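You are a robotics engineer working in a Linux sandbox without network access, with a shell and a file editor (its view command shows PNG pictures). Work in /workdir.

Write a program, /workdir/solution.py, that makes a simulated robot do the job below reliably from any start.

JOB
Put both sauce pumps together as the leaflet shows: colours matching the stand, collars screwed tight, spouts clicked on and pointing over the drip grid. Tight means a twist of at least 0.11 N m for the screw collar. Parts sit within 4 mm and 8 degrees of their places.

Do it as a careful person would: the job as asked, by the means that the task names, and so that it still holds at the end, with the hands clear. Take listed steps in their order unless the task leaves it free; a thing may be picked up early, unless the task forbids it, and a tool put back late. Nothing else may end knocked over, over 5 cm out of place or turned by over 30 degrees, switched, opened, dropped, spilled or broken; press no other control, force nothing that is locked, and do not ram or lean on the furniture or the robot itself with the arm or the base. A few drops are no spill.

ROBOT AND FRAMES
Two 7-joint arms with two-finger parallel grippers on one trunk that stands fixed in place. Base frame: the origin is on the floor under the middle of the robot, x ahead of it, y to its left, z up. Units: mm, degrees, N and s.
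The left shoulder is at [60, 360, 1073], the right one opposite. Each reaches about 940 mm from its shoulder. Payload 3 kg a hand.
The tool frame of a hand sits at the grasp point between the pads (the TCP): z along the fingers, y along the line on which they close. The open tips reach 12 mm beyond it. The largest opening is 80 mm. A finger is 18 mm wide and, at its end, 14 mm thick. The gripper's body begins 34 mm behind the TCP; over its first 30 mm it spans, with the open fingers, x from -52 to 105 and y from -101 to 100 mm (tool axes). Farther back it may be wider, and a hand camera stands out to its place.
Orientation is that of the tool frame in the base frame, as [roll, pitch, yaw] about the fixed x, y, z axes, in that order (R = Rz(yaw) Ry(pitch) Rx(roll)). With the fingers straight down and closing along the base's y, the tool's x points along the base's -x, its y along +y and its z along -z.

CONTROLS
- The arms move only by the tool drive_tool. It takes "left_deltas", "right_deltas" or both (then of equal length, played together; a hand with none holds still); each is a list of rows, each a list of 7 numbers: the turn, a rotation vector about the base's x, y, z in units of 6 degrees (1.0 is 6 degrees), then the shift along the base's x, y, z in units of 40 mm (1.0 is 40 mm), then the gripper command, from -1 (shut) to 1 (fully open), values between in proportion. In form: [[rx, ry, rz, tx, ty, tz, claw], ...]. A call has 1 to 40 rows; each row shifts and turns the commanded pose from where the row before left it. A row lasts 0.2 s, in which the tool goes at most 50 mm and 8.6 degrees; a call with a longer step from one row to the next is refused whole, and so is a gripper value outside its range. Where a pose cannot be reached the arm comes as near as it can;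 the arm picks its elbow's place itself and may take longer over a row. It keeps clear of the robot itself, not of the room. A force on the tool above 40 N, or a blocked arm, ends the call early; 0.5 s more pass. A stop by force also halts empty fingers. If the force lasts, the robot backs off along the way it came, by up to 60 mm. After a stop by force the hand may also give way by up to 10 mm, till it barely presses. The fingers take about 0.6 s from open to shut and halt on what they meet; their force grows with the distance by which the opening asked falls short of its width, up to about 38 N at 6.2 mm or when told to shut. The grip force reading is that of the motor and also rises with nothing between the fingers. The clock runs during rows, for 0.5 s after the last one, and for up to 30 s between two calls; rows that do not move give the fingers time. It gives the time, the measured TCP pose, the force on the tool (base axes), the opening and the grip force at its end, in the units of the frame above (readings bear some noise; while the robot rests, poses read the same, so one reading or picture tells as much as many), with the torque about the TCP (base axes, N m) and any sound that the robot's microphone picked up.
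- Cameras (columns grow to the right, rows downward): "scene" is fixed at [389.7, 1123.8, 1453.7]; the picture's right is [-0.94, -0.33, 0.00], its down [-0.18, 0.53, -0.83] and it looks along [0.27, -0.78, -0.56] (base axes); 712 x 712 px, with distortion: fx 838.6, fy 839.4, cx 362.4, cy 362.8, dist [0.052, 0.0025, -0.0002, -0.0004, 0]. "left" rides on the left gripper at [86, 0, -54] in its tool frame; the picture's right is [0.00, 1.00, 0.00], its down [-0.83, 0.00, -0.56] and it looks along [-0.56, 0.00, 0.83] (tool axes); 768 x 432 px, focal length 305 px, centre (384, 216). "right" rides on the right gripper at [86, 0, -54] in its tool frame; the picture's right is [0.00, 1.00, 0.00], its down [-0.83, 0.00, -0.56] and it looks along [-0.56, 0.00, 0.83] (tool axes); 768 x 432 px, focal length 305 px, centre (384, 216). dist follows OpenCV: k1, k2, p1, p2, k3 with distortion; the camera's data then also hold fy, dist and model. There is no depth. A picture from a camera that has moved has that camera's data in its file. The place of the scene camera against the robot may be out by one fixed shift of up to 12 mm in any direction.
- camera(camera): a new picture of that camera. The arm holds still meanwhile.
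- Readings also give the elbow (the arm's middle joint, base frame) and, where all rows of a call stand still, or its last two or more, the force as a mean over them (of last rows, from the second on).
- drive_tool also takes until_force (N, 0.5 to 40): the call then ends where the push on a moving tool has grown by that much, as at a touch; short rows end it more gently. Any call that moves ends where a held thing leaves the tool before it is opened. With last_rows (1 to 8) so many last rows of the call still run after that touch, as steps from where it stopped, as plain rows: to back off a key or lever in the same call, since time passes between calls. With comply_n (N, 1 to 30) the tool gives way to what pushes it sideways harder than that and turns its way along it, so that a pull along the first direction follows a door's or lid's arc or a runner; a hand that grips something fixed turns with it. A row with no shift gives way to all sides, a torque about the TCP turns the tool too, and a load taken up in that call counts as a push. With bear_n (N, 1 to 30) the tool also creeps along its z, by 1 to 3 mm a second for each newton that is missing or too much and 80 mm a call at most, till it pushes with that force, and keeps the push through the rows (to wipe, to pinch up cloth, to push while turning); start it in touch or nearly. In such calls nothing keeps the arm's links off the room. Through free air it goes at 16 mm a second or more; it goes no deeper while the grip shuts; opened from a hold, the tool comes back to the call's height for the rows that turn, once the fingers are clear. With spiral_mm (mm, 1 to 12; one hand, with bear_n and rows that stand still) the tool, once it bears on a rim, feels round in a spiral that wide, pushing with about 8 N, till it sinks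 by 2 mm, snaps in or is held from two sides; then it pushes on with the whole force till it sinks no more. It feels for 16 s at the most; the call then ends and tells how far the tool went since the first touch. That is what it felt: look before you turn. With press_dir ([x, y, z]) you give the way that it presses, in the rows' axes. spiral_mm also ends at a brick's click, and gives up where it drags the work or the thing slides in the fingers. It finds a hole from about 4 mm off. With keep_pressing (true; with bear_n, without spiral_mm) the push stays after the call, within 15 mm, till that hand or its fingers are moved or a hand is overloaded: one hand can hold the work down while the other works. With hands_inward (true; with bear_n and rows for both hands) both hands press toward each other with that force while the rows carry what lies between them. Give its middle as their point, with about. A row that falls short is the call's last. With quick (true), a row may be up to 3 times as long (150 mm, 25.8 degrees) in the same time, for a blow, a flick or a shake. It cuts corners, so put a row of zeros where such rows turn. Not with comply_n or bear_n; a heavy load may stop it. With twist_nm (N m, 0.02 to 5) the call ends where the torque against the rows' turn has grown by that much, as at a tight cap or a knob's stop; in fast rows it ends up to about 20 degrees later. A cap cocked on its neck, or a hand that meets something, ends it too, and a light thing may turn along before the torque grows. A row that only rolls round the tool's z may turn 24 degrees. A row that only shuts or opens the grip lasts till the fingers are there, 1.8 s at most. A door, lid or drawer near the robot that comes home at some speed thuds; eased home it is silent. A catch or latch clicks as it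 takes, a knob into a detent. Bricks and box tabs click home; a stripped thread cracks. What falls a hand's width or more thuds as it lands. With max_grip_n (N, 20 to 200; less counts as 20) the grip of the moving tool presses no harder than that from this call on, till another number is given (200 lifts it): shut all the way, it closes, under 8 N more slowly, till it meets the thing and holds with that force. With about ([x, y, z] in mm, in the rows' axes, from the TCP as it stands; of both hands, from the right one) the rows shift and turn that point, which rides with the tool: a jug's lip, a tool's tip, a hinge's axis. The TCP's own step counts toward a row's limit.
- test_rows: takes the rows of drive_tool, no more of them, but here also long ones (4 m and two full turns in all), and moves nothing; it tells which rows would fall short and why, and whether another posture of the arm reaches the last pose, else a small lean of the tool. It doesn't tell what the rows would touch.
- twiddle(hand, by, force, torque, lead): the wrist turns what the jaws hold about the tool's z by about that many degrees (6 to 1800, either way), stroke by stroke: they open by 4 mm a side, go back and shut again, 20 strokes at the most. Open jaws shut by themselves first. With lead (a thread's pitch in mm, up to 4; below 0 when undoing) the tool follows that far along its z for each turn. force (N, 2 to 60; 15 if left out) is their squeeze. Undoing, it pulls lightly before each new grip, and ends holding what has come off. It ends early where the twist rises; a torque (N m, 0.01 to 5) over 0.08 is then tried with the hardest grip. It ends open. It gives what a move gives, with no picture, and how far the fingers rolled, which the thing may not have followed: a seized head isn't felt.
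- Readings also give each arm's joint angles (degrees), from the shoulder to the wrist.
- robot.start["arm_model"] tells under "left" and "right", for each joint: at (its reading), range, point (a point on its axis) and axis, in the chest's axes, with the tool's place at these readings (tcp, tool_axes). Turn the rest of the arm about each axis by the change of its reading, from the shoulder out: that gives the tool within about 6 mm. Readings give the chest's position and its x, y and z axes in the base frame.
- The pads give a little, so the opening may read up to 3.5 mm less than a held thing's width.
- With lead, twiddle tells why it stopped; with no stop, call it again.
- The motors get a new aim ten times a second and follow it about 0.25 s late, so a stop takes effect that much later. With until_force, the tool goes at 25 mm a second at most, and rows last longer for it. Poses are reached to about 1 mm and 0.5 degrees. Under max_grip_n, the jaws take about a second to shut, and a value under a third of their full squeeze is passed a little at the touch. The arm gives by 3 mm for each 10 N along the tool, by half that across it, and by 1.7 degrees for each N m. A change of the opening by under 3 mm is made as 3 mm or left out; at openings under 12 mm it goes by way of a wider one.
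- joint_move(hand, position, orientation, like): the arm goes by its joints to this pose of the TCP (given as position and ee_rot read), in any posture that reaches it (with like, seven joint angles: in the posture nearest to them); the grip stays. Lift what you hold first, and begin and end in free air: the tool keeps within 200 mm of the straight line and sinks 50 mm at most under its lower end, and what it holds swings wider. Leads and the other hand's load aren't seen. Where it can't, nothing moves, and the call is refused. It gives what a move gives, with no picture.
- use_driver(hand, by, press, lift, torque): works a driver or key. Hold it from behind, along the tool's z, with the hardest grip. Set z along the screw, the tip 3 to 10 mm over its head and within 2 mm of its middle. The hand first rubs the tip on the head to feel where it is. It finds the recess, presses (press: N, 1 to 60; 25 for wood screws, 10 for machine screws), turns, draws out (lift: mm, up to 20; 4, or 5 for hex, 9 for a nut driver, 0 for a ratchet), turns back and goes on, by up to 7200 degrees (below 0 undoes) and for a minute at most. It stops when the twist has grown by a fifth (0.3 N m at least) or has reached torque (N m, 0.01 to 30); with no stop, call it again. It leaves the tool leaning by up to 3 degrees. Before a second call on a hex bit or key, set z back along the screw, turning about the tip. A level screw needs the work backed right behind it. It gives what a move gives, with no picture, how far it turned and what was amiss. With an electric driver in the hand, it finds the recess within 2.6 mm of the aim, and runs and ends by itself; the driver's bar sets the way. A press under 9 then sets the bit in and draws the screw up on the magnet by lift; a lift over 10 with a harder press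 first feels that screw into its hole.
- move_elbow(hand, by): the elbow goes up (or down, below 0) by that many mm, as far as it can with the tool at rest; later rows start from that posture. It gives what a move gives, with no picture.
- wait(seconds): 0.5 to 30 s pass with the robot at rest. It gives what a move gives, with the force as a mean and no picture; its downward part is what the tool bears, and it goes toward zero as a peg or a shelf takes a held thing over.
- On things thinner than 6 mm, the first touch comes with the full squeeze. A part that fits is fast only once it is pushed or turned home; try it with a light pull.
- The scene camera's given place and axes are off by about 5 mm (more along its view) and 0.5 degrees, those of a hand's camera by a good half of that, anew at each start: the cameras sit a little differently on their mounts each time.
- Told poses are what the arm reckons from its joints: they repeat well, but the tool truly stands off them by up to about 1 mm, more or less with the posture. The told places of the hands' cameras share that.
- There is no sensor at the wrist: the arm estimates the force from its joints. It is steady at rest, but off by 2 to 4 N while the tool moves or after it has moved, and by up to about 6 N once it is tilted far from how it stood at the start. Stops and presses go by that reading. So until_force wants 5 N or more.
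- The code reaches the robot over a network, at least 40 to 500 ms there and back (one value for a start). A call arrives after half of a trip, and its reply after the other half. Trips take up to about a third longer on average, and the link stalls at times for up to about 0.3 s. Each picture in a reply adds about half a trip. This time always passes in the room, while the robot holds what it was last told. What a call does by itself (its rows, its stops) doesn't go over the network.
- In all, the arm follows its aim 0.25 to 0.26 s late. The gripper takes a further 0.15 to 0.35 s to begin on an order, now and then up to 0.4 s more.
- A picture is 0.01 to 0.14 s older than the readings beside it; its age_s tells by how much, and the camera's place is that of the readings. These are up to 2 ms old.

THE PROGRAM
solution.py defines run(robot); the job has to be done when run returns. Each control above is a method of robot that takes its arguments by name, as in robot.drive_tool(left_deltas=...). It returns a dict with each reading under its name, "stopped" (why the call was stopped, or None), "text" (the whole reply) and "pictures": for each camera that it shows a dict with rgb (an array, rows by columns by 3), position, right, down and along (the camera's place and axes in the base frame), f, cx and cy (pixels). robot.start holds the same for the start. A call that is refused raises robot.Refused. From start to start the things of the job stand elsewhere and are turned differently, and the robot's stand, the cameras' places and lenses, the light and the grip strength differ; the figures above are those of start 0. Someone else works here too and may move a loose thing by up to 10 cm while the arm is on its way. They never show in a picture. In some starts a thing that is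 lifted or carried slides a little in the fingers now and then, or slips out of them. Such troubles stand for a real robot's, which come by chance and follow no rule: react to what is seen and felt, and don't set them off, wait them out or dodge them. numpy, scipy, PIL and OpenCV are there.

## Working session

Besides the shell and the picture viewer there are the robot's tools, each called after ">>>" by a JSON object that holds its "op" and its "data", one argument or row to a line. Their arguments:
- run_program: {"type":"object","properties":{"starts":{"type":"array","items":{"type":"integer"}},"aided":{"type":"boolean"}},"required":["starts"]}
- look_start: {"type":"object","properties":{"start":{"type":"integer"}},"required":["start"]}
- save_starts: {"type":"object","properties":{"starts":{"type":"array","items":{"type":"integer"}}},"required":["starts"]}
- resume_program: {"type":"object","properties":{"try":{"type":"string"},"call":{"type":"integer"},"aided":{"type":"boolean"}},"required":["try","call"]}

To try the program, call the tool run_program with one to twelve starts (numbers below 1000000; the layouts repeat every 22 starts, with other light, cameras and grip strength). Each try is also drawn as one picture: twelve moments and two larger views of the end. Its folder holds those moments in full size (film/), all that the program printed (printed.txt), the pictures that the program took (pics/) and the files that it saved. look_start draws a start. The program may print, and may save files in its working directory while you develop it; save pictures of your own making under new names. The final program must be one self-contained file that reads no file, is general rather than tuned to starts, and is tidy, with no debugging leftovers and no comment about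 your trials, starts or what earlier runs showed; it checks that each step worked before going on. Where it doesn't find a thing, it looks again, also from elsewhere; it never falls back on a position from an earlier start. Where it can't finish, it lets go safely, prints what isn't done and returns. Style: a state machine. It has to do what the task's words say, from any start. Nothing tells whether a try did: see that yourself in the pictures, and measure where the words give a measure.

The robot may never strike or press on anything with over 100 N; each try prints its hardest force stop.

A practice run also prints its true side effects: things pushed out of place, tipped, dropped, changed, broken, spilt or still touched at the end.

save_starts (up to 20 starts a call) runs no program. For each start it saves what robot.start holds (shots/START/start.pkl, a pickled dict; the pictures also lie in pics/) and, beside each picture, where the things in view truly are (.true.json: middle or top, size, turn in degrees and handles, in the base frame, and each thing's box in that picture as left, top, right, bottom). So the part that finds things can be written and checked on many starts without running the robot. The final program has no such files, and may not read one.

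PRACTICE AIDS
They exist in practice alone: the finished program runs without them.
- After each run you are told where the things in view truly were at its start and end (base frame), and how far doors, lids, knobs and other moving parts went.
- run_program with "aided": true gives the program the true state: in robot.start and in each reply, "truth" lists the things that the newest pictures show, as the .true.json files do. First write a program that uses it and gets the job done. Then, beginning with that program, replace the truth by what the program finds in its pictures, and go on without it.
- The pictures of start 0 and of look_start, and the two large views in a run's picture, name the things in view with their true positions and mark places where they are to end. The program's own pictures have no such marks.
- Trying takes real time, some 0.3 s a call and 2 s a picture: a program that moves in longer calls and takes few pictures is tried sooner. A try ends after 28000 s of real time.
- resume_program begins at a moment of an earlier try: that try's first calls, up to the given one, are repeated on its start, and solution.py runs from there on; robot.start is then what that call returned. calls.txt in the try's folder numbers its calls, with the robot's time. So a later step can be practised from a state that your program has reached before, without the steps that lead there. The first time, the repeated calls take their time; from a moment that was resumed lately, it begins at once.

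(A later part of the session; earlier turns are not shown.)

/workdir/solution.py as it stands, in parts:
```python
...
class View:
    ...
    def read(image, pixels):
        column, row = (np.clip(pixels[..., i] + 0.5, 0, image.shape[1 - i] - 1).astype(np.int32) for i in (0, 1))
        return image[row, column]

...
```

```bash
cd /workdir && cat src/a_head.py src/b_geometry.py src/c_shapes.py src/d_kinematics.py
```

```text
"""Assembles two sauce pumps on their stand with a two-armed robot."""
import collections
import contextlib
import itertools

import cv2
import numpy as np
from scipy import ndimage
from scipy.spatial.transform import Rotation

X, Y, Z = np.eye(3)
HANDS = ("left", "right")


# --------------------------------------------------------------------------
# Poses and convex solids
# --------------------------------------------------------------------------

def unit(v):
    v = np.asarray(v, float)
    return v / np.maximum(np.linalg.norm(v, axis=-1, keepdims=True), 1e-12)


def turn(axis, degrees):
    return Rotation.from_rotvec(np.asarray(axis, float) * degrees, degrees=True).as_matrix()


def rotation_vector(matrix):
    return Rotation.from_matrix(matrix).as_rotvec(degrees=True)


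def angle_between(a, b):
    return float(np.degrees(np.arccos(np.clip(unit(a) @ unit(b), -1, 1))))


def align(a, b):
    """The smallest rotation that takes direction a to direction b."""
    return turn(unit(np.cross(a, b)), angle_between(a, b))


def heading(v):
    return float(np.degrees(np.arctan2(v[1], v[0])))


def wrap(degrees):
    return (degrees + 180) % 360 - 180


def grid(*spans):
    return np.array(list(itertools.product(*spans)), float)


def across(axis):
    u = unit(np.cross(axis, X if abs(axis[0]) < 0.9 else Y))
    return u, np.cross(axis, u)


class Pose:
    def __init__(self, position=(0, 0, 0), rotation=np.eye(3)):
        self.p = np.array(position, float)
        self.R = np.array(rotation, float)

    def __matmul__(self, other):
        return Pose(self(other.p), self.R @ other.R)

    def __call__(self, points):
        return np.asarray(points, float) @ self.R.T + self.p

    def local(self, points):
        return (np.asarray(points, float) - self.p) @ self.R

    def inverse(self):
        return Pose(-self.R.T @ self.p, self.R.T)

    def shifted(self, shift):
        return Pose(self.p + shift, self.R)

    def turned(self, rotation, about):
        return Pose(about + rotation @ (self.p - about), rotation @ self.R)

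    @property
    def axis(self):
        return self.R[:, 2]


def placed(points, places, rotations):
    """The points of one body at each of many poses."""
    return points @ rotations.transpose(0, 2, 1) + places[:, None]


def line(a, b, step):
    """Evenly spaced samples of a straight edge: rows of point and tangent."""
    a, b = np.asarray(a, float), np.asarray(b, float)
    count = max(2, round(np.linalg.norm(b - a) / step + 0.01))
    share = (np.arange(count)[:, None] + 0.75) / (count + 0.5)
    return np.hstack([a + share * (b - a), np.tile(unit(b - a), (count, 1))])


def polygon(corners, step):
    return np.vstack([line(a, b, step) for a, b in zip(corners, np.roll(corners, -1, 0))])


def rectangle(x, y, z, step):
    return polygon([(x[0], y[0], z), (x[1], y[0], z), (x[1], y[1], z), (x[0], y[1], z)], step)


def circle(centre, axis, radius, step):
    u, v = across(axis)
    angles = np.linspace(0, 2 * np.pi, max(10, round(2 * np.pi * radius / step)), endpoint=False)[:, None]
    return np.hstack([centre + radius * (np.cos(angles) * u + np.sin(angles) * v),
                      np.cos(angles) * v - np.sin(angles) * u])


class Solid:
    """A convex body, bounded by the planes normals . p <= offsets."""

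    def __init__(self, normals, corners):
        self.normals = unit(normals)
        self.corners = np.asarray(corners, float)
        self.offsets = (self.corners @ self.normals.T).max(0)

    def distance(self, points):
        return (points @ self.normals.T - self.offsets).max(-1)

    def hides(self, eye, points, grow):
        room = self.offsets + grow - self.normals @ eye
        rate = (points - eye) @ self.normals.T
        share = room / np.where(np.abs(rate) < 1e-9, 1e-9, rate)
        enter = np.where(rate < -1e-9, share, 0).max(1)
        leave = np.where(rate >= -1e-9, share, 1).min(1)
        return np.maximum(enter, 0) < np.minimum(leave, 1)

    def cores(self):
        """Points inside across which the fingers may close."""
        return self.corners.mean(0)[None]

    def edges(self, step):
        return np.zeros((0, 6))

    def limbs(self, eye, step):
        """The outlines of curved faces, which depend on the eye's place."""
        return np.zeros((0, 6))


class Box(Solid):
    def __init__(self, x, y, z):
        self.spans = x, y, z
        super().__init__(np.vstack([np.eye(3), -np.eye(3)]), grid(x, y, z))

    def cores(self):
        return grid(*({min(low + 11, (low + high) / 2), (low + high) / 2, max(high - 11, (low + high) / 2)}
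                      for low, high in self.spans))

    def edges(self, step):
        x, y, z = self.spans
        return np.vstack([rectangle(x, y, level, step) for level in z]
                         + [line((a, b, z[0]), (a, b, z[1]), step) for a in x for b in y])


class Round(Solid):
    """A cylinder or the frustum of a cone, between two points or two heights."""

    def __init__(self, start, end, radius, end_radius=None, rims=(0, 1)):
        self.ends = [np.array(e, float) if np.ndim(e) else e * Z for e in (start, end)]
        self.radii = radius, radius if end_radius is None else end_radius
        self.rims = rims
        self.axis = unit(self.ends[1] - self.ends[0])
        self.slope = (self.radii[0] - self.radii[1]) / np.linalg.norm(self.ends[1] - self.ends[0])
        u, v = across(self.axis)
        angles = np.radians(np.arange(0, 360, 11.25))[:, None]
        spokes = np.cos(angles) * u + np.sin(angles) * v
        super().__init__(np.vstack([spokes[1::2] + self.slope * self.axis, self.axis, -self.axis]),
                         np.vstack([e + r * spokes[::2] for e, r in zip(self.ends, self.radii)]))

    def cores(self):
        return np.linspace(*self.ends, 5)[1:4]

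    def edges(self, step):
        return np.vstack([np.zeros((0, 6))]
                         + [circle(self.ends[i], self.axis, self.radii[i], step) for i in self.rims])

    def limbs(self, eye, step):
        offset = eye - self.ends[0]
        height = offset @ self.axis
        radial = offset - height * self.axis
        cosine = (self.radii[0] - self.slope * height) / max(np.linalg.norm(radial), 1e-6)
        if abs(cosine) >= 1:
            return np.zeros((0, 6))
        u = unit(radial)
        v = np.cross(self.axis, u) * np.sqrt(1 - cosine ** 2)
        return np.vstack([line(self.ends[0] + self.radii[0] * s, self.ends[1] + self.radii[1] * s, step)
                          for s in (cosine * u + v, cosine * u - v)])


class Sphere(Solid):
    def __init__(self, centre, radius):
        self.centre, self.radius = np.array(centre, float), radius
        spokes = unit([s for s in itertools.product((-1, 0, 1), repeat=3) if any(s)])
        super().__init__(spokes, self.centre + radius * spokes)
        self.offsets -= 0.12 * radius

    def distance(self, points):
        return np.linalg.norm(points - self.centre, axis=-1) - self.radius

    def limbs(self, eye, step):
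        sine = self.radius / np.linalg.norm(eye - self.centre)
        toward = unit(eye - self.centre)
        return circle(self.centre + self.radius * sine * toward, toward,
                      self.radius * np.sqrt(1 - sine ** 2), step)


class Shape:
    """A thing's solids, and the further edges (marks) that show on their faces."""

    def __init__(self, solids, step, marks=(), plain=()):
        self.solids = list(solids) + list(plain)
        self.outlined = list(solids)
        self.step = step
        self.edges = np.vstack([s.edges(step) for s in solids] + list(marks))
        self.corners = np.vstack([s.corners for s in self.solids])
        self.middle = (self.corners.min(0) + self.corners.max(0)) / 2
        self.radius = np.linalg.norm(self.corners - self.middle, axis=1).max()

    def distance(self, points):
        return np.min([s.distance(points) for s in self.solids], 0)

    def hides(self, eye, points, grow):
        rays = unit(points - eye)
        near = np.linalg.norm(np.cross(rays, self.middle - eye), axis=1) < self.radius + 2 * abs(grow)
        hidden = np.zeros(len(points), bool)
        if near.any():
            hidden[near] = np.any([s.hides(eye, points[near], grow) for s in self.solids], 0)
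        return hidden

    def outline(self, eye):
        """The edge samples that an eye (in the thing's frame) can see."""
        samples = np.vstack([self.edges] + [s.limbs(eye, self.step) for s in self.outlined])
        return samples[~self.hides(eye, samples[:, :3], -0.12)]


# --------------------------------------------------------------------------
# The things' shapes (mm; the origin is at the foot, z runs up the axis)
# --------------------------------------------------------------------------

TABLE = 740.0
MAT = TABLE + 8
POCKET_X, POCKET_Y = 46.0, 20.0
HOLDERS = ((100, 60, 18.5, 14.5, 84), (-5, 90, 8, 5.25, 14), (-5, 0, 13, 9, 20), (-5, -90, 14, 10, 20))


def span(half, middle=0):
    return middle - half, middle + half


def rack_shape(side):
    holders = [Box(span(outer, x), span(outer, side * y), (8, top)) for x, y, outer, _, top in HOLDERS]
    mouths = [rectangle(span(inner, x), span(inner, side * y), top, 6) for x, y, _, inner, top in HOLDERS]
    return Shape([Box(span(165), span(145), (0, 8))] + holders, 8, mouths)


RACKS = rack_shape(1), rack_shape(-1)
STAND = Shape([Box(span(95), (-30, 70), (0, 50)), Box(span(95), (-70, -30), (0, 6))], 5,
              [rectangle(span(28.75, x), span(36, POCKET_Y), 50, 4) for x in span(POCKET_X)]
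              + [rectangle(span(36, x), (-30, -20), 50.01, 5) for x in span(POCKET_X)])
LEAFLET = Shape([Solid([X, -X, -Z, (0, 265, 58), (0, -265, 130)],
                       [(x, y, z) for x in span(210) for y, z in ((-92, 0), (96, 0), (38, 265))])], 10,
                [polygon([(-210, -92, 0), (210, -92, 0), (210, 38, 265), (-210, 38, 265)], 10)])
JAR = Shape([Box(span(28), span(35), (1.5, 90))], 4,
            [rectangle(span(25.7), span(32.7), 90, 4)]
            + [polygon([(-22.5, y, 53), (22.5, y, 53), (22.5, y, 80), (-22.5, y, 80)], 4) for y in span(35)],
            plain=[Box(span(26), span(33), (0, 1.5))])
BARREL = Shape([Round(0, 28, 4.5), Round(28, 34, 4.5, 13.2, rims=(1,)), Round(34, 74.4, 13.2, rims=()),
                Box(span(28), span(35), (78.4, 88)), Round(88, 106, 13, rims=(1,))], 2.5,
               [circle(106 * Z, Z, 9.7, 2.5)], plain=[Box(span(25), span(32), (74.4, 78.4))])
BALL = Shape([Sphere((0, 0, 7), 7)], 1.5)
SPRING = Shape([Round(0, 34, 7.6)], 1.5)
PLUNGER = Shape([Round(0, 16, 8.3), Round(16, 61.7, 4.85, rims=()), Round(61.7, 63.5, 4.85, 3.6, rims=(1,))], 1.5)
PLUNGER_BY_TIP = Shape(PLUNGER.solids, 1.5, [circle(61.7 * Z, Z, 4.85, 0.7), circle(63.5 * Z, Z, 3.6, 1.3)])
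COLLAR = Shape([Round(0, 18.7, 18.3)], 2, [circle(18.7 * Z, Z, 4.8, 1.5), circle(0 * Z, Z, 14.5, 2)])
SPOUT = Shape([Round(0, 20.4, 14), Round(20.4, 22, 14, 12.5, rims=()),
               Round((0, -12, 15.8), (0, -58, 15.8), 3.75, rims=()),
               Round((0, -58, 15.8), (0, -64, 6.7), 3.75, rims=(1,))], 2, [circle(0 * Z, Z, 5, 1.5)])


# --------------------------------------------------------------------------
# The arms' kinematics
# --------------------------------------------------------------------------

SHOULDERS = {"left": np.array([60.0, 360, 1073]), "right": np.array([60.0, -360, 1073])}
JOINT_SIGNS = {"left": np.array([-1, 1, -1, 1, -1, 1, -1]), "right": np.ones(7)}
JOINT_RANGES = np.array([(-164, 164), (-99, 99), (-164, 164), (6, 174), (-164, 164), (-33, 179), (-209, 119)])
UPPER_ARM, FOREARM, WRIST = np.array([(82.5, 0, 316), (-82.5, 0, 384), (-88, 0, 207)])
LONGEST_STRETCH = 715.0
DOWN = np.diag([-1.0, 1, -1])


def turns(axis, radians):
    """A stack of rotations about the y (1) or the z (2) axis."""
    i, j = (axis + 1) % 3, (axis + 2) % 3
    out = np.zeros(np.shape(radians) + (3, 3))
    out[..., axis, axis] = 1
    out[..., i, i] = out[..., j, j] = np.cos(radians)
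    out[..., j, i] = np.sin(radians)
    out[..., i, j] = -out[..., j, i]
    return out


def forward(hand, joints):
    """Elbows, wrists, the wrists' hinge axes and the tool's places and rotations for rows of joint angles."""
    q = np.radians(joints * JOINT_SIGNS[hand]).T
    upper = turns(2, q[0]) @ turns(1, q[1]) @ turns(2, q[2])
    lower = upper @ turns(1, q[3])
    end = lower @ turns(2, q[4]) @ turns(1, q[5])
    elbow = SHOULDERS[hand] + upper @ UPPER_ARM
    wrist = elbow + lower @ FOREARM
    return elbow, wrist, end[..., 1], wrist + end @ WRIST, end @ turns(2, q[6])


def postures(hand, places, rotations):
    """For each tool pose the most comfortable joint angles and their strain (infinite if out of reach)."""
    rolls = np.radians(np.arange(-199, 110, 4.0)) * JOINT_SIGNS[hand][6]
    reach = np.einsum("nij,ni->nj", rotations, places - SHOULDERS[hand])
    wrist = np.einsum("kij,nj->nki", turns(2, rolls), reach) - WRIST
    stretch = np.linalg.norm(wrist, axis=2)
    a, b = np.linalg.norm(UPPER_ARM), np.linalg.norm(FOREARM)
    slant, bend = np.arctan2(UPPER_ARM[0], UPPER_ARM[2]), np.arctan2(FOREARM[0], FOREARM[2])
    q4 = slant - bend + np.arccos(np.clip((stretch ** 2 - a * a - b * b) / (2 * a * b), -1, 1))
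    side, ahead = a * np.sin(slant - q4) + FOREARM[0], a * np.cos(slant - q4) + FOREARM[2]
    pose, roll = np.nonzero((stretch < LONGEST_STRETCH) & (np.abs(wrist[..., 1]) < np.abs(side)))
    pose, roll = np.tile(pose, 2), np.tile(roll, 2)
    wrist, stretch, q4, side, ahead = (v[pose, roll] for v in (wrist, stretch, q4, side, ahead))
    q5 = np.arcsin(-wrist[:, 1] / side)
    q5[len(q5) // 2:] = np.pi - q5[len(q5) // 2:]
    q6 = np.arctan2(side * np.cos(q5), ahead) - np.arctan2(wrist[:, 0], wrist[:, 2])
    upper = rotations[pose] @ turns(2, -rolls[roll]) @ turns(1, -q6) @ turns(2, -q5) @ turns(1, -q4)
    flip = np.where(upper[:, 2, 0] > 0, -1, 1)
    joints = wrap(np.degrees(np.stack([np.arctan2(flip * upper[:, 1, 2], flip * upper[:, 0, 2]),
                                       flip * np.arccos(np.clip(upper[:, 2, 2], -1, 1)),
                                       np.arctan2(flip * upper[:, 2, 1], -flip * upper[:, 2, 0]),
                                       q4, q5, q6, q6], 1)))
    joints[:, 6] = np.degrees(rolls[roll])
    joints *= JOINT_SIGNS[hand]
    room = np.minimum(joints - JOINT_RANGES[:, 0], JOINT_RANGES[:, 1] - joints)
    strain = (4 * upper[:, 2, 1] ** 2 + (joints[:, 2] / 120) ** 2 + (joints[:, 4] / 90) ** 2
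              + (np.maximum(stretch - 670, 0) / 35) ** 4 + (np.maximum(28 - room, 0) ** 2).sum(1) / 500)
    strain[(room.min(1) < 8) | (upper[:, 2] @ UPPER_ARM < -100)] = np.inf
    order = np.argsort(-strain)
    best, least = np.zeros((len(places), 7)), np.full(len(places), np.inf)
    best[pose[order]], least[pose[order]] = joints[order], strain[order]
    return best, least


def posture(hand, pose):
    joints, strain = postures(hand, pose.p[None], pose.R[None])
    return joints[0] if np.isfinite(strain[0]) else None
```

```bash
cd /workdir && cat > tmp/unused.py <<'E'
import ast,re,collections
src=open('/workdir/solution.py').read(); t=ast.parse(src)
names=collections.Counter()
for n in ast.walk(t):
    if isinstance(n,ast.Name) and isinstance(n.ctx,ast.Load): names[n.id]+=1
    if isinstance(n,ast.Attribute) and isinstance(n.ctx,ast.Load): names[n.attr]+=1
for n in ast.walk(t):
    if isinstance(n,(ast.FunctionDef,ast.ClassDef)) and not names[n.name] and not n.name.startswith('__'): print('unused def',n.name)
    if isinstance(n,ast.Attribute) and isinstance(n.ctx,ast.Store) and not names[n.attr]: print('unused attr',n.attr,n.lineno)
    if isinstance(n,ast.FunctionDef):
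        st={x.id for x in ast.walk(n) if isinstance(x,ast.Name) and isinstance(x.ctx,ast.Store)}|{a.arg for a in n.args.args}
        ld={x.id for x in ast.walk(n) if isinstance(x,ast.Name) and isinstance(x.ctx,ast.Load)}
        if st-ld-{'_','self'}: print('unused local',n.name,st-ld-{'_','self'})
for n in t.body:
    if isinstance(n,ast.Assign):
        for x in ast.walk(n):
            if isinstance(x,ast.Name) and isinstance(x.ctx,ast.Store) and not names[x.id]: print('unused global',x.id)
import builtins
defined=set(dir(builtins))|{x.id for x in ast.walk(t) if isinstance(x,ast.Name) and isinstance(x.ctx,ast.Store)}|{x.name for x in ast.walk(t) if isinstance(x,(ast.FunctionDef,ast.ClassDef,ast.ExceptHandler))}|{x.arg for x in ast.walk(t) if isinstance(x,ast.arg)}|{(a.asname or a.name) for x in ast.walk(t) if isinstance(x,(ast.Import,ast.ImportFrom)) for a in x.names}
print('undefined',{x.id for x in ast.walk(t) if isinstance(x,ast.Name)}-defined)
E
python tmp/unused.py; df -h /workdir | tail -1; du -sh runs
```

```text
unused local edges {'step'}
unused local limbs {'eye', 'step'}
undefined set()
/dev/vda        252G  9.8G   72G  12% /
8.2G	runs
```

>>> {"op": "run_program", "data": {
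  "starts": [253,254,255,256,257,258,259,261,262,263,264,265]
}}

```text
start 253: the program ran to its end; ended at 1070 s after 558 calls; force stops 0; side effects: none; picture: runs/027_start253/film.png
truly, at the start (base frame, mm): pump stand middle [753.0, 199.0, 765.0], turned -162.0 degrees; sesame oil jar middle [855.0, 674.0, 793.0], turned 44.0 degrees; pump barrel middle [881.0, 377.0, 793.0], turned 121.0 degrees; valve ball middle [754.0, 336.0, 747.0], turned 51.0 degrees; pump spring middle [632.0, 507.0, 765.0], turned -15.0 degrees; pump plunger middle [622.0, 461.0, 779.0], turned -169.0 degrees; soy sauce jar middle [826.0, -95.0, 793.0], turned 125.0 degrees; pump barrel middle [818.0, -268.0, 793.0], turned -17.0 degrees; valve ball middle [624.0, 33.0, 755.0], turned -41.0 degrees; pump spring middle [770.0, -15.0, 765.0], turned -26.0 degrees; pump plunger middle [746.0, 92.0, 747.0], turned -69.0 degrees; screw collar middle [719.0, 563.0, 757.0], turned 95.0 degrees; sesame oil spout middle [599.0, 610.0, 753.0], turned 68.0 degrees; screw collar middle [624.0, -39.0, 757.0], turned 81.0 degrees; soy sauce spout middle [687.0, -217.0, 759.0], turned 74.0 degrees; pump rack middle [758.0, -95.0, 782.0], turned -90.0 degrees
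truly, at the end (base frame, mm): pump stand middle [753.0, 199.0, 765.0], turned -162.0 degrees; sesame oil jar middle [803.0, 194.0, 793.0], turned 16.0 degrees; pump barrel middle [803.0, 193.0, 813.0], turned 17.0 degrees; pump plunger middle [802.0, 195.0, 876.0], turned -123.0 degrees; soy sauce jar middle [715.0, 166.0, 793.0], turned -164.0 degrees; pump barrel middle [715.0, 166.0, 813.0], turned 16.0 degrees; pump plunger middle [715.0, 167.0, 876.0], turned -34.0 degrees; screw collar middle [803.0, 193.0, 861.0], turned 177.0 degrees; sesame oil spout middle [794.0, 222.0, 907.0], turned -161.0 degrees; screw collar middle [715.0, 166.0, 861.0], turned -50.0 degrees; soy sauce spout middle [707.0, 194.0, 907.0], turned -163.0 degrees
Both pumps are put together.

start 254: the program ran to its end; ended at 1231 s after 582 calls; force stops 0; side effects: none; picture: runs/027_start254/film.png
truly, at the start (base frame, mm): pump stand middle [669.0, 202.0, 765.0], turned -108.0 degrees; sesame oil jar middle [846.0, 640.0, 793.0], turned 158.0 degrees; pump barrel middle [829.0, 349.0, 793.0], turned 97.0 degrees; valve ball middle [783.0, 414.0, 755.0], turned 140.0 degrees; pump spring middle [719.0, 509.0, 765.0], turned 104.0 degrees; pump plunger middle [619.0, 644.0, 779.0], turned -116.0 degrees; soy sauce jar middle [812.0, -271.0, 790.0], turned 147.0 degrees; pump barrel middle [805.0, -159.0, 767.0], turned -175.0 degrees; valve ball middle [743.0, 44.0, 755.0], turned 140.0 degrees; pump spring middle [613.0, -79.0, 765.0], turned 136.0 degrees; pump plunger middle [665.0, -160.0, 779.0], turned 50.0 degrees; screw collar middle [641.0, 600.0, 757.0], turned -1.0 degrees; sesame oil spout middle [737.0, 633.0, 759.0], turned 121.0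 degrees; screw collar middle [649.0, -11.0, 757.0], turned 148.0 degrees; soy sauce spout middle [599.0, -190.0, 753.0], turned 102.0 degrees; pump rack middle [748.0, -98.0, 782.0], turned -87.0 degrees
truly, at the end (base frame, mm): pump stand middle [669.0, 202.0, 765.0], turned -108.0 degrees; sesame oil jar middle [702.0, 239.0, 793.0], turned -111.0 degrees; pump barrel middle [702.0, 240.0, 813.0], turned 69.0 degrees; pump plunger middle [702.0, 241.0, 876.0], turned -59.0 degrees; soy sauce jar middle [674.0, 152.0, 793.0], turned -111.0 degrees; pump barrel middle [674.0, 152.0, 813.0], turned 69.0 degrees; pump plunger middle [673.0, 152.0, 876.0], turned 23.0 degrees; screw collar middle [702.0, 240.0, 861.0], turned 0.0 degrees; sesame oil spout middle [677.0, 251.0, 908.0], turned -108.0 degrees; screw collar middle [674.0, 152.0, 861.0], turned -158.0 degrees; soy sauce spout middle [647.0, 162.0, 908.0], turned -110.0 degrees
Setback: the soy sauce spout did not go in
Both pumps are put together.

start 255: the program ran to its end; ended at 1263 s after 588 calls; force stops 0; side effects: none; picture: runs/027_start255/film.png
truly, at the start (base frame, mm): pump stand middle [747.0, 220.0, 765.0], turned -179.0 degrees; sesame oil jar middle [929.0, 626.0, 793.0], turned 110.0 degrees; pump barrel middle [841.0, 375.0, 767.0], turned -7.0 degrees; valve ball middle [663.0, 490.0, 755.0], turned -141.0 degrees; pump spring middle [657.0, 443.0, 765.0], turned 112.0 degrees; pump plunger middle [585.0, 368.0, 771.0], turned 148.0 degrees; soy sauce jar middle [855.0, -242.0, 793.0], turned -132.0 degrees; pump barrel middle [869.0, -120.0, 767.0], turned 161.0 degrees; valve ball middle [760.0, -240.0, 755.0], turned -162.0 degrees;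 pump spring middle [726.0, -179.0, 765.0], turned 16.0 degrees; pump plunger middle [726.0, -21.0, 779.0], turned -100.0 degrees; screw collar middle [731.0, 648.0, 757.0], turned -103.0 degrees; sesame oil spout middle [643.0, 633.0, 759.0], turned -92.0 degrees; screw collar middle [667.0, 29.0, 757.0], turned 26.0 degrees; soy sauce spout middle [616.0, -220.0, 753.0], turned 45.0 degrees; pump rack middle [778.0, -112.0, 782.0], turned -90.0 degrees
truly, at the end (base frame, mm): pump stand middle [747.0, 220.0, 765.0], turned -179.0 degrees; sesame oil jar middle [794.0, 202.0, 793.0], turned 0.0 degrees; pump barrel middle [701.0, 200.0, 813.0], turned -1.0 degrees; pump plunger middle [794.0, 203.0, 876.0], turned 100.0 degrees; soy sauce jar middle [702.0, 200.0, 793.0], turned -1.0 degrees; pump barrel middle [794.0, 202.0, 813.0], turned 1.0 degrees; pump plunger middle [701.0, 201.0, 876.0], turned -106.0 degrees; screw collar middle [794.0, 202.0, 861.0], turned -172.0 degrees; sesame oil spout middle [794.0, 230.0, 908.0], turned -179.0 degrees; screw collar middle [701.0, 200.0, 861.0], turned -16.0 degrees; soy sauce spout middle [703.0, 229.0, 908.0], turned 178.0 degrees
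Both pumps are put together.

start 256: the program ran to its end; ended at 1069 s after 537 calls; force stops 0; side effects: none; picture: runs/027_start256/film.png
truly, at the start (base frame, mm): pump stand middle [681.0, 203.0, 765.0], turned -74.0 degrees; sesame oil jar middle [937.0, 340.0, 785.0], turned -52.0 degrees; pump barrel middle [831.0, 675.0, 793.0], turned 117.0 degrees; valve ball middle [630.0, 599.0, 755.0], turned -56.0 degrees; pump spring middle [699.0, 550.0, 765.0], turned 144.0 degrees; pump plunger middle [681.0, 442.0, 779.0], turned -110.0 degrees; soy sauce jar middle [822.0, -287.0, 785.0], turned -93.0 degrees; pump barrel middle [817.0, 17.0, 767.0], turned 159.0 degrees; valve ball middle [666.0, -64.0, 755.0], turned 52.0 degrees; pump spring middle [719.0, -62.0, 765.0], turned 136.0 degrees; pump plunger middle [641.0, -209.0, 779.0], turned -173.0 degrees; screw collar middle [769.0, 366.0, 757.0], turned 3.0 degrees; sesame oil spout middle [613.0, 511.0, 759.0], turned 0.0 degrees; screw collar middle [583.0, -203.0, 755.0], turned -100.0 degrees; soy sauce spout middle [723.0, -235.0, 759.0], turned 78.0 degrees; pump rack middle [758.0, 515.0, 782.0], turned -90.0 degrees
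truly, at the end (base frame, mm): pump stand middle [681.0, 203.0, 765.0], turned -74.0 degrees; sesame oil jar middle [688.0, 253.0, 793.0], turned 104.0 degrees; pump barrel middle [689.0, 253.0, 813.0], turned -76.0 degrees; pump plunger middle [688.0, 253.0, 876.0], turned 126.0 degrees; soy sauce jar middle [713.0, 164.0, 793.0], turned -76.0 degrees; pump barrel middle [714.0, 164.0, 813.0], turned 104.0 degrees; pump plunger middle [713.0, 165.0, 876.0], turned 164.0 degrees; screw collar middle [714.0, 164.0, 861.0], turned 164.0 degrees; sesame oil spout middle [661.0, 247.0, 908.0], turned -76.0 degrees; screw collar middle [689.0, 253.0, 861.0], turned 125.0 degrees; soy sauce spout middle [686.0, 158.0, 908.0], turned -75.0 degrees
Setback: the sesame oil jar did not go in
Both pumps are put together.

start 257: the program ran to its end; ended at 1105 s after 592 calls; force stops 0; side effects: none; picture: runs/027_start257/film.png
truly, at the start (base frame, mm): pump stand middle [712.0, 214.0, 765.0], turned 12.0 degrees; sesame oil jar middle [863.0, 568.0, 793.0], turned -92.0 degrees; pump barrel middle [826.0, 418.0, 767.0], turned -60.0 degrees; valve ball middle [776.0, 568.0, 755.0], turned -151.0 degrees; pump spring middle [741.0, 607.0, 765.0], turned 44.0 degrees; pump plunger middle [717.0, 527.0, 779.0], turned -4.0 degrees; soy sauce jar middle [843.0, -101.0, 793.0], turned -78.0 degrees; pump barrel middle [873.0, 11.0, 767.0], turned 138.0 degrees; valve ball middle [610.0, -111.0, 755.0], turned -79.0 degrees; pump spring middle [794.0, -183.0, 765.0], turned 94.0 degrees; pump plunger middle [586.0, 15.0, 771.0], turned -120.0 degrees; screw collar middle [755.0, 669.0, 755.0], turned 145.0 degrees; sesame oil spout middle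 [634.0, 684.0, 750.0], turned 164.0 degrees; screw collar middle [667.0, -159.0, 757.0], turned 133.0 degrees; soy sauce spout middle [708.0, -244.0, 759.0], turned 34.0 degrees; pump rack middle [775.0, -94.0, 782.0], turned -91.0 degrees
truly, at the end (base frame, mm): pump stand middle [712.0, 214.0, 765.0], turned 12.0 degrees; sesame oil jar middle [662.0, 224.0, 793.0], turned 11.0 degrees; pump barrel middle [752.0, 244.0, 813.0], turned 13.0 degrees; pump plunger middle [663.0, 223.0, 876.0], turned -135.0 degrees; soy sauce jar middle [753.0, 244.0, 793.0], turned 12.0 degrees; pump barrel middle [662.0, 223.0, 813.0], turned -169.0 degrees; pump plunger middle [753.0, 243.0, 876.0], turned -131.0 degrees; screw collar middle [752.0, 244.0, 861.0], turned -137.0 degrees; sesame oil spout middle [670.0, 196.0, 908.0], turned 12.0 degrees; screw collar middle [662.0, 223.0, 861.0], turned -23.0 degrees; soy sauce spout middle [760.0, 217.0, 908.0], turned 12.0 degrees
Both pumps are put together.

start 258: the program ran to its end; ended at 1143 s after 599 calls; force stops 0; side effects: none; picture: runs/027_start258/film.png
truly, at the start (base frame, mm): pump stand middle [750.0, 224.0, 765.0], turned 49.0 degrees; sesame oil jar middle [934.0, 593.0, 792.0], turned 67.0 degrees; pump barrel middle [827.0, 388.0, 767.0], turned -3.0 degrees; valve ball middle [651.0, 567.0, 755.0], turned 127.0 degrees; pump spring middle [571.0, 573.0, 748.0], turned 89.0 degrees; pump plunger middle [708.0, 387.0, 779.0], turned 7.0 degrees; soy sauce jar middle [838.0, -166.0, 793.0], turned -62.0 degrees; pump barrel middle [808.0, 43.0, 764.0], turned 95.0 degrees; valve ball middle [737.0, 45.0, 755.0], turned -178.0 degrees; pump spring middle [579.0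, 12.0, 757.0], turned -126.0 degrees; pump plunger middle [657.0, -234.0, 779.0], turned 114.0 degrees; screw collar middle [684.0, 508.0, 757.0], turned -144.0 degrees; sesame oil spout middle [794.0, 679.0, 752.0], turned 106.0 degrees; screw collar middle [708.0, -64.0, 757.0], turned -83.0 degrees; soy sauce spout middle [612.0, -80.0, 759.0], turned 65.0 degrees; pump rack middle [758.0, 515.0, 782.0], turned -90.0 degrees
truly, at the end (base frame, mm): pump stand middle [750.0, 224.0, 765.0], turned 49.0 degrees; sesame oil jar middle [705.0, 202.0, 793.0], turned 46.0 degrees; pump barrel middle [705.0, 202.0, 813.0], turned 47.0 degrees; pump plunger middle [705.0, 201.0, 876.0], turned -123.0 degrees; soy sauce jar middle [766.0, 271.0, 793.0], turned 46.0 degrees; pump barrel middle [766.0, 271.0, 813.0], turned -133.0 degrees; pump plunger middle [766.0, 270.0, 876.0], turned 27.0 degrees; screw collar middle [705.0, 202.0, 861.0], turned -126.0 degrees; sesame oil spout middle [725.0, 182.0, 908.0], turned 49.0 degrees; screw collar middle [766.0, 271.0, 861.0], turned 175.0 degrees; soy sauce spout middle [786.0, 252.0, 908.0], turned 48.0 degrees
Both pumps are put together.

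start 259: the program ran to its end; ended at 812 s after 370 calls; force stops 0; side effects: none; picture: runs/027_start259/film.png
truly, at the start (base frame, mm): pump stand middle [744.0, 154.0, 765.0], turned -52.0 degrees; sesame oil jar middle [952.0, 552.0, 790.0], turned 126.0 degrees; pump barrel middle [826.0, 445.0, 767.0], turned 71.0 degrees; valve ball middle [590.0, 394.0, 755.0], turned -151.0 degrees; pump spring middle [664.0, 316.0, 765.0], turned -172.0 degrees; pump plunger middle [716.0, 444.0, 779.0], turned -16.0 degrees; soy sauce jar middle [834.0, -214.0, 793.0], turned -75.0 degrees; pump barrel middle [844.0, -117.0, 804.0], turned -38.0 degrees; valve ball middle [798.0, 47.0, 747.0], turned 110.0 degrees; pump spring middle [772.0, -68.0, 765.0], turned 110.0 degrees; pump plunger middle [593.0, 47.0, 747.0], turned 7.0 degrees; screw collar middle [662.0, 528.0, 757.0], turned 45.0 degrees; sesame oil spout middle [747.0, 579.0, 759.0], turned 53.0 degrees; screw collar middle [695.0, -111.0, 757.0], turned 74.0 degrees; soy sauce spout middle [605.0, -248.0, 765.0], turned 90.0 degrees; pump rack middle [754.0, 451.0, 782.0], turned -93.0 degrees
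truly, at the end (base frame, mm): pump stand middle [744.0, 154.0, 765.0], turned -52.0 degrees; sesame oil jar middle [732.0, 202.0, 793.0], turned 128.0 degrees; pump barrel middle [790.0, 131.0, 813.0], turned 129.0 degrees; pump spring middle [664.0, 316.0, 765.0], turned -172.0 degrees; soy sauce jar middle [789.0, 131.0, 793.0], turned -52.0 degrees; pump barrel middle [732.0, 202.0, 813.0], turned -51.0 degrees; valve ball middle [798.0, 47.0, 747.0], turned 110.0 degrees; pump spring middle [772.0, -68.0, 765.0], turned 110.0 degrees; pump plunger middle [593.0, 47.0, 747.0], turned 7.0 degrees; screw collar middle [662.0, 528.0, 757.0], turned 45.0 degrees; sesame oil spout middle [747.0, 579.0, 759.0], turned 53.0 degrees; screw collar middle [695.0, -111.0, 757.0], turned 74.0 degrees; soy sauce spout middle [605.0, -248.0, 765.0], turned 90.0 degrees
Setback: the left arm was stopped on its way
Setback: the barrel slipped out of the fingers
Setback: there is no room for the planned grip
Setback: the ball can't be taken where it lies
Setback: the ball can't be taken where it lies
Setback: the ball can't be taken where it lies
Setback: the ball can't be taken where it lies
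Setback: there is no room for the planned grip
Setback: the ball can't be taken where it lies
Setback: the ball can't be taken where it lies
Setback: the ball can't be taken where it lies
Setback: the ball can't be taken where it lies
Setback: the ball can't be taken where it lies
Setback: the ball can't be taken where it lies
Setback: the ball can't be taken where it lies
Setback: the ball can't be taken where it lies
Setback: the ball can't be taken where it lies
Not done: ball (soy sauce pump), spring (sesame oil pump), spring (soy sauce pump), plunger (sesame oil pump), plunger (soy sauce pump), collar (sesame oil pump), collar (soy sauce pump), sesame oil spout (sesame oil pump), soy sauce spout (soy sauce pump)

start 261: the program ran to its end; ended at 1080 s after 544 calls; force stops 0; side effects: none; picture: runs/027_start261/film.png
truly, at the start (base frame, mm): pump stand middle [705.0, 218.0, 765.0], turned 115.0 degrees; sesame oil jar middle [842.0, 543.0, 793.0], turned 38.0 degrees; pump barrel middle [834.0, 686.0, 793.0], turned 33.0 degrees; valve ball middle [761.0, 647.0, 755.0], turned 35.0 degrees; pump spring middle [768.0, 476.0, 765.0], turned 21.0 degrees; pump plunger middle [612.0, 437.0, 779.0], turned -46.0 degrees; soy sauce jar middle [834.0, -273.0, 790.0], turned 56.0 degrees; pump barrel middle [817.0, -19.0, 767.0], turned -130.0 degrees; valve ball middle [610.0, -45.0, 755.0], turned 109.0 degrees; pump spring middle [645.0, 72.0, 748.0], turned -3.0 degrees; pump plunger middle [625.0, -135.0, 779.0], turned 5.0 degrees; screw collar middle [671.0, 476.0, 757.0], turned -88.0 degrees; sesame oil spout middle [674.0, 661.0, 759.0], turned 135.0 degrees; screw collar middle [680.0, -90.0, 757.0], turned -144.0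 degrees; soy sauce spout middle [673.0, -231.0, 759.0], turned 5.0 degrees; pump rack middle [752.0, -96.0, 782.0], turned -91.0 degrees
truly, at the end (base frame, mm): pump stand middle [705.0, 218.0, 765.0], turned 115.0 degrees; sesame oil jar middle [706.0, 167.0, 793.0], turned -67.0 degrees; pump barrel middle [706.0, 167.0, 813.0], turned 114.0 degrees; pump plunger middle [707.0, 167.0, 876.0], turned -57.0 degrees; soy sauce jar middle [668.0, 251.0, 793.0], turned 113.0 degrees; pump barrel middle [668.0, 251.0, 813.0], turned -66.0 degrees; pump plunger middle [668.0, 252.0, 876.0], turned 153.0 degrees; screw collar middle [706.0, 167.0, 861.0], turned 62.0 degrees; sesame oil spout middle [732.0, 177.0, 908.0], turned 114.0 degrees; screw collar middle [668.0, 251.0, 861.0], turned 90.0 degrees; soy sauce spout middle [693.0, 264.0, 908.0], turned 114.0 degrees
Setback: the spring could not be reached
Both pumps are put together.

start 262: the program ran to its end; ended at 1067 s after 565 calls; force stops 0; side effects: none; picture: runs/027_start262/film.png
truly, at the start (base frame, mm): pump stand middle [763.0, 206.0, 765.0], turned 14.0 degrees; sesame oil jar middle [917.0, 615.0, 793.0], turned -106.0 degrees; pump barrel middle [833.0, 372.0, 793.0], turned -83.0 degrees; valve ball middle [672.0, 673.0, 755.0], turned 147.0 degrees; pump spring middle [604.0, 516.0, 765.0], turned 71.0 degrees; pump plunger middle [670.0, 422.0, 779.0], turned -42.0 degrees; soy sauce jar middle [814.0, -168.0, 793.0], turned 145.0 degrees; pump barrel middle [886.0, 5.0, 766.0], turned 132.0 degrees; valve ball middle [645.0, -67.0, 755.0], turned -62.0 degrees; pump spring middle [597.0, -227.0, 765.0], turned -71.0 degrees; pump plunger middle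 [773.0, -74.0, 779.0], turned 137.0 degrees; screw collar middle [600.0, 394.0, 755.0], turned 161.0 degrees; sesame oil spout middle [786.0, 502.0, 759.0], turned 147.0 degrees; screw collar middle [662.0, -16.0, 757.0], turned -139.0 degrees; soy sauce spout middle [693.0, -232.0, 759.0], turned 83.0 degrees; pump rack middle [742.0, -109.0, 782.0], turned -87.0 degrees
truly, at the end (base frame, mm): pump stand middle [763.0, 206.0, 765.0], turned 14.0 degrees; sesame oil jar middle [713.0, 214.0, 793.0], turned 12.0 degrees; pump barrel middle [713.0, 214.0, 813.0], turned -167.0 degrees; pump plunger middle [713.0, 213.0, 876.0], turned -165.0 degrees; soy sauce jar middle [802.0, 237.0, 793.0], turned -168.0 degrees; pump barrel middle [802.0, 237.0, 813.0], turned 13.0 degrees; pump plunger middle [803.0, 237.0, 876.0], turned -110.0 degrees; screw collar middle [802.0, 237.0, 861.0], turned -78.0 degrees; sesame oil spout middle [719.0, 185.0, 907.0], turned 12.0 degrees; screw collar middle [713.0, 214.0, 861.0], turned -54.0 degrees; soy sauce spout middle [810.0, 210.0, 908.0], turned 13.0 degrees
Both pumps are put together.

start 263: the program ran to its end; ended at 1265 s after 626 calls; force stops 0; side effects: none; picture: runs/027_start263/film.png
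truly, at the start (base frame, mm): pump stand middle [812.0, 205.0, 765.0], turned 95.0 degrees; sesame oil jar middle [811.0, 511.0, 793.0], turned -59.0 degrees; pump barrel middle [931.0, 383.0, 793.0], turned -175.0 degrees; valve ball middle [721.0, 562.0, 755.0], turned -49.0 degrees; pump spring middle [717.0, 637.0, 765.0], turned 55.0 degrees; pump plunger middle [695.0, 511.0, 779.0], turned 85.0 degrees; soy sauce jar middle [911.0, -274.0, 789.0], turned 166.0 degrees; pump barrel middle [866.0, -75.0, 770.0], turned -29.0 degrees; valve ball middle [702.0, 35.0, 755.0], turned -57.0 degrees; pump spring middle [656.0, -238.0, 765.0], turned 175.0 degrees; pump plunger middle [690.0, -211.0, 779.0], turned 98.0 degrees; screw collar middle [600.0, 451.0, 757.0], turned 25.0 degrees; sesame oil spout middle [690.0, 382.0, 759.0], turned -10.0 degrees; screw collar middle [641.0, -26.0, 757.0], turned 30.0 degrees; soy sauce spout middle [695.0, -93.0, 759.0], turned -93.0 degrees; pump rack middle [781.0, -97.0, 782.0], turned -89.0 degrees
truly, at the end (base frame, mm): pump stand middle [812.0, 205.0, 765.0], turned 95.0 degrees; sesame oil jar middle [797.0, 158.0, 793.0], turned -86.0 degrees; pump barrel middle [797.0, 158.0, 813.0], turned 95.0 degrees; pump plunger middle [798.0, 157.0, 876.0], turned -19.0 degrees; soy sauce jar middle [788.0, 249.0, 793.0], turned 94.0 degrees; pump barrel middle [788.0, 249.0, 813.0], turned -85.0 degrees; pump plunger middle [789.0, 248.0, 876.0], turned 8.0 degrees; screw collar middle [797.0, 158.0, 861.0], turned 128.0 degrees; sesame oil spout middle [826.0, 159.0, 908.0], turned 96.0 degrees; screw collar middle [788.0, 249.0, 861.0], turned -54.0 degrees; soy sauce spout middle [816.0, 251.0, 908.0], turned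 98.0 degrees
Setback: the barrel slipped out of the fingers
Setback: the left arm was stopped on its way
Setback: the soy sauce spout slipped out of the fingers
Both pumps are put together.

start 264: the program ran to its end; ended at 1220 s after 534 calls; force stops 0; side effects: none; picture: runs/027_start264/film.png
truly, at the start (base frame, mm): pump stand middle [677.0, 211.0, 765.0], turned 101.0 degrees; sesame oil jar middle [821.0, 635.0, 793.0], turned 16.0 degrees; pump barrel middle [946.0, 378.0, 793.0], turned -170.0 degrees; valve ball middle [736.0, 669.0, 755.0], turned -139.0 degrees; pump spring middle [613.0, 457.0, 765.0], turned -151.0 degrees; pump plunger middle [691.0, 356.0, 771.0], turned 12.0 degrees; soy sauce jar middle [805.0, -214.0, 793.0], turned 118.0 degrees; pump barrel middle [834.0, 16.0, 767.0], turned -149.0 degrees; valve ball middle [686.0, -29.0, 755.0], turned -99.0 degrees; pump spring middle [693.0, -74.0, 765.0], turned -87.0 degrees; pump plunger middle [715.0, -145.0, 779.0], turned -141.0 degrees; screw collar middle [669.0, 421.0, 757.0], turned 70.0 degrees; sesame oil spout middle [725.0, 564.0, 759.0], turned -44.0 degrees; screw collar middle [690.0, 34.0, 757.0], turned -37.0 degrees; soy sauce spout middle [673.0, -241.0, 759.0], turned 4.0 degrees; pump rack middle [751.0, -85.0, 782.0], turned -95.0 degrees
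truly, at the end (base frame, mm): pump stand middle [677.0, 211.0, 765.0], turned 101.0 degrees; sesame oil jar middle [665.0, 162.0, 793.0], turned 99.0 degrees; pump barrel middle [648.0, 253.0, 813.0], turned 99.0 degrees; pump plunger middle [666.0, 162.0, 876.0], turned 43.0 degrees; soy sauce jar middle [648.0, 253.0, 793.0], turned 98.0 degrees; pump barrel middle [664.0, 162.0, 813.0], turned 100.0 degrees; pump plunger middle [649.0, 253.0, 876.0], turned 29.0 degrees; screw collar middle [664.0, 162.0, 861.0], turned 73.0 degrees; sesame oil spout middle [693.0, 167.0, 907.0], turned 101.0 degrees; screw collar middle [648.0, 253.0, 861.0], turned -108.0 degrees; soy sauce spout middle [677.0, 258.0, 907.0], turned 99.0 degrees
Both pumps are put together.

start 265: the program ran to its end; ended at 1165 s after 536 calls; force stops 0; side effects: none; picture: runs/027_start265/film.png
truly, at the start (base frame, mm): pump stand middle [716.0, 214.0, 765.0], turned -89.0 degrees; sesame oil jar middle [900.0, 660.0, 793.0], turned 94.0 degrees; pump barrel middle [862.0, 377.0, 793.0], turned 128.0 degrees; valve ball middle [666.0, 672.0, 755.0], turned -73.0 degrees; pump spring middle [794.0, 415.0, 765.0], turned -51.0 degrees; pump plunger middle [731.0, 576.0, 779.0], turned 178.0 degrees; soy sauce jar middle [842.0, -123.0, 793.0], turned -34.0 degrees; pump barrel middle [944.0, -195.0, 793.0], turned -23.0 degrees; valve ball middle [725.0, -92.0, 755.0], turned 27.0 degrees; pump spring middle [782.0, -209.0, 765.0], turned 114.0 degrees; pump plunger middle [775.0, -136.0, 779.0], turned 180.0 degrees; screw collar middle [653.0, 546.0, 757.0], turned 177.0 degrees; sesame oil spout middle [718.0, 384.0, 756.0], turned -112.0 degrees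; screw collar middle [611.0, -31.0, 757.0], turned 54.0 degrees; soy sauce spout middle [764.0, -40.0, 759.0], turned 80.0 degrees
truly, at the end (base frame, mm): pump stand middle [716.0, 214.0, 765.0], turned -90.0 degrees; sesame oil jar middle [735.0, 260.0, 793.0], turned 88.0 degrees; pump barrel middle [736.0, 260.0, 813.0], turned 89.0 degrees; pump plunger middle [735.0, 260.0, 876.0], turned -120.0 degrees; soy sauce jar middle [737.0, 168.0, 793.0], turned -92.0 degrees; pump barrel middle [736.0, 169.0, 813.0], turned 88.0 degrees; pump plunger middle [735.0, 169.0, 876.0], turned -168.0 degrees; screw collar middle [736.0, 260.0, 861.0], turned -149.0 degrees; sesame oil spout middle [707.0, 258.0, 907.0], turned -90.0 degrees; screw collar middle [736.0, 169.0, 861.0], turned -83.0 degrees; soy sauce spout middle [707.0, 169.0, 907.0], turned -92.0 degrees
Both pumps are put together.
```

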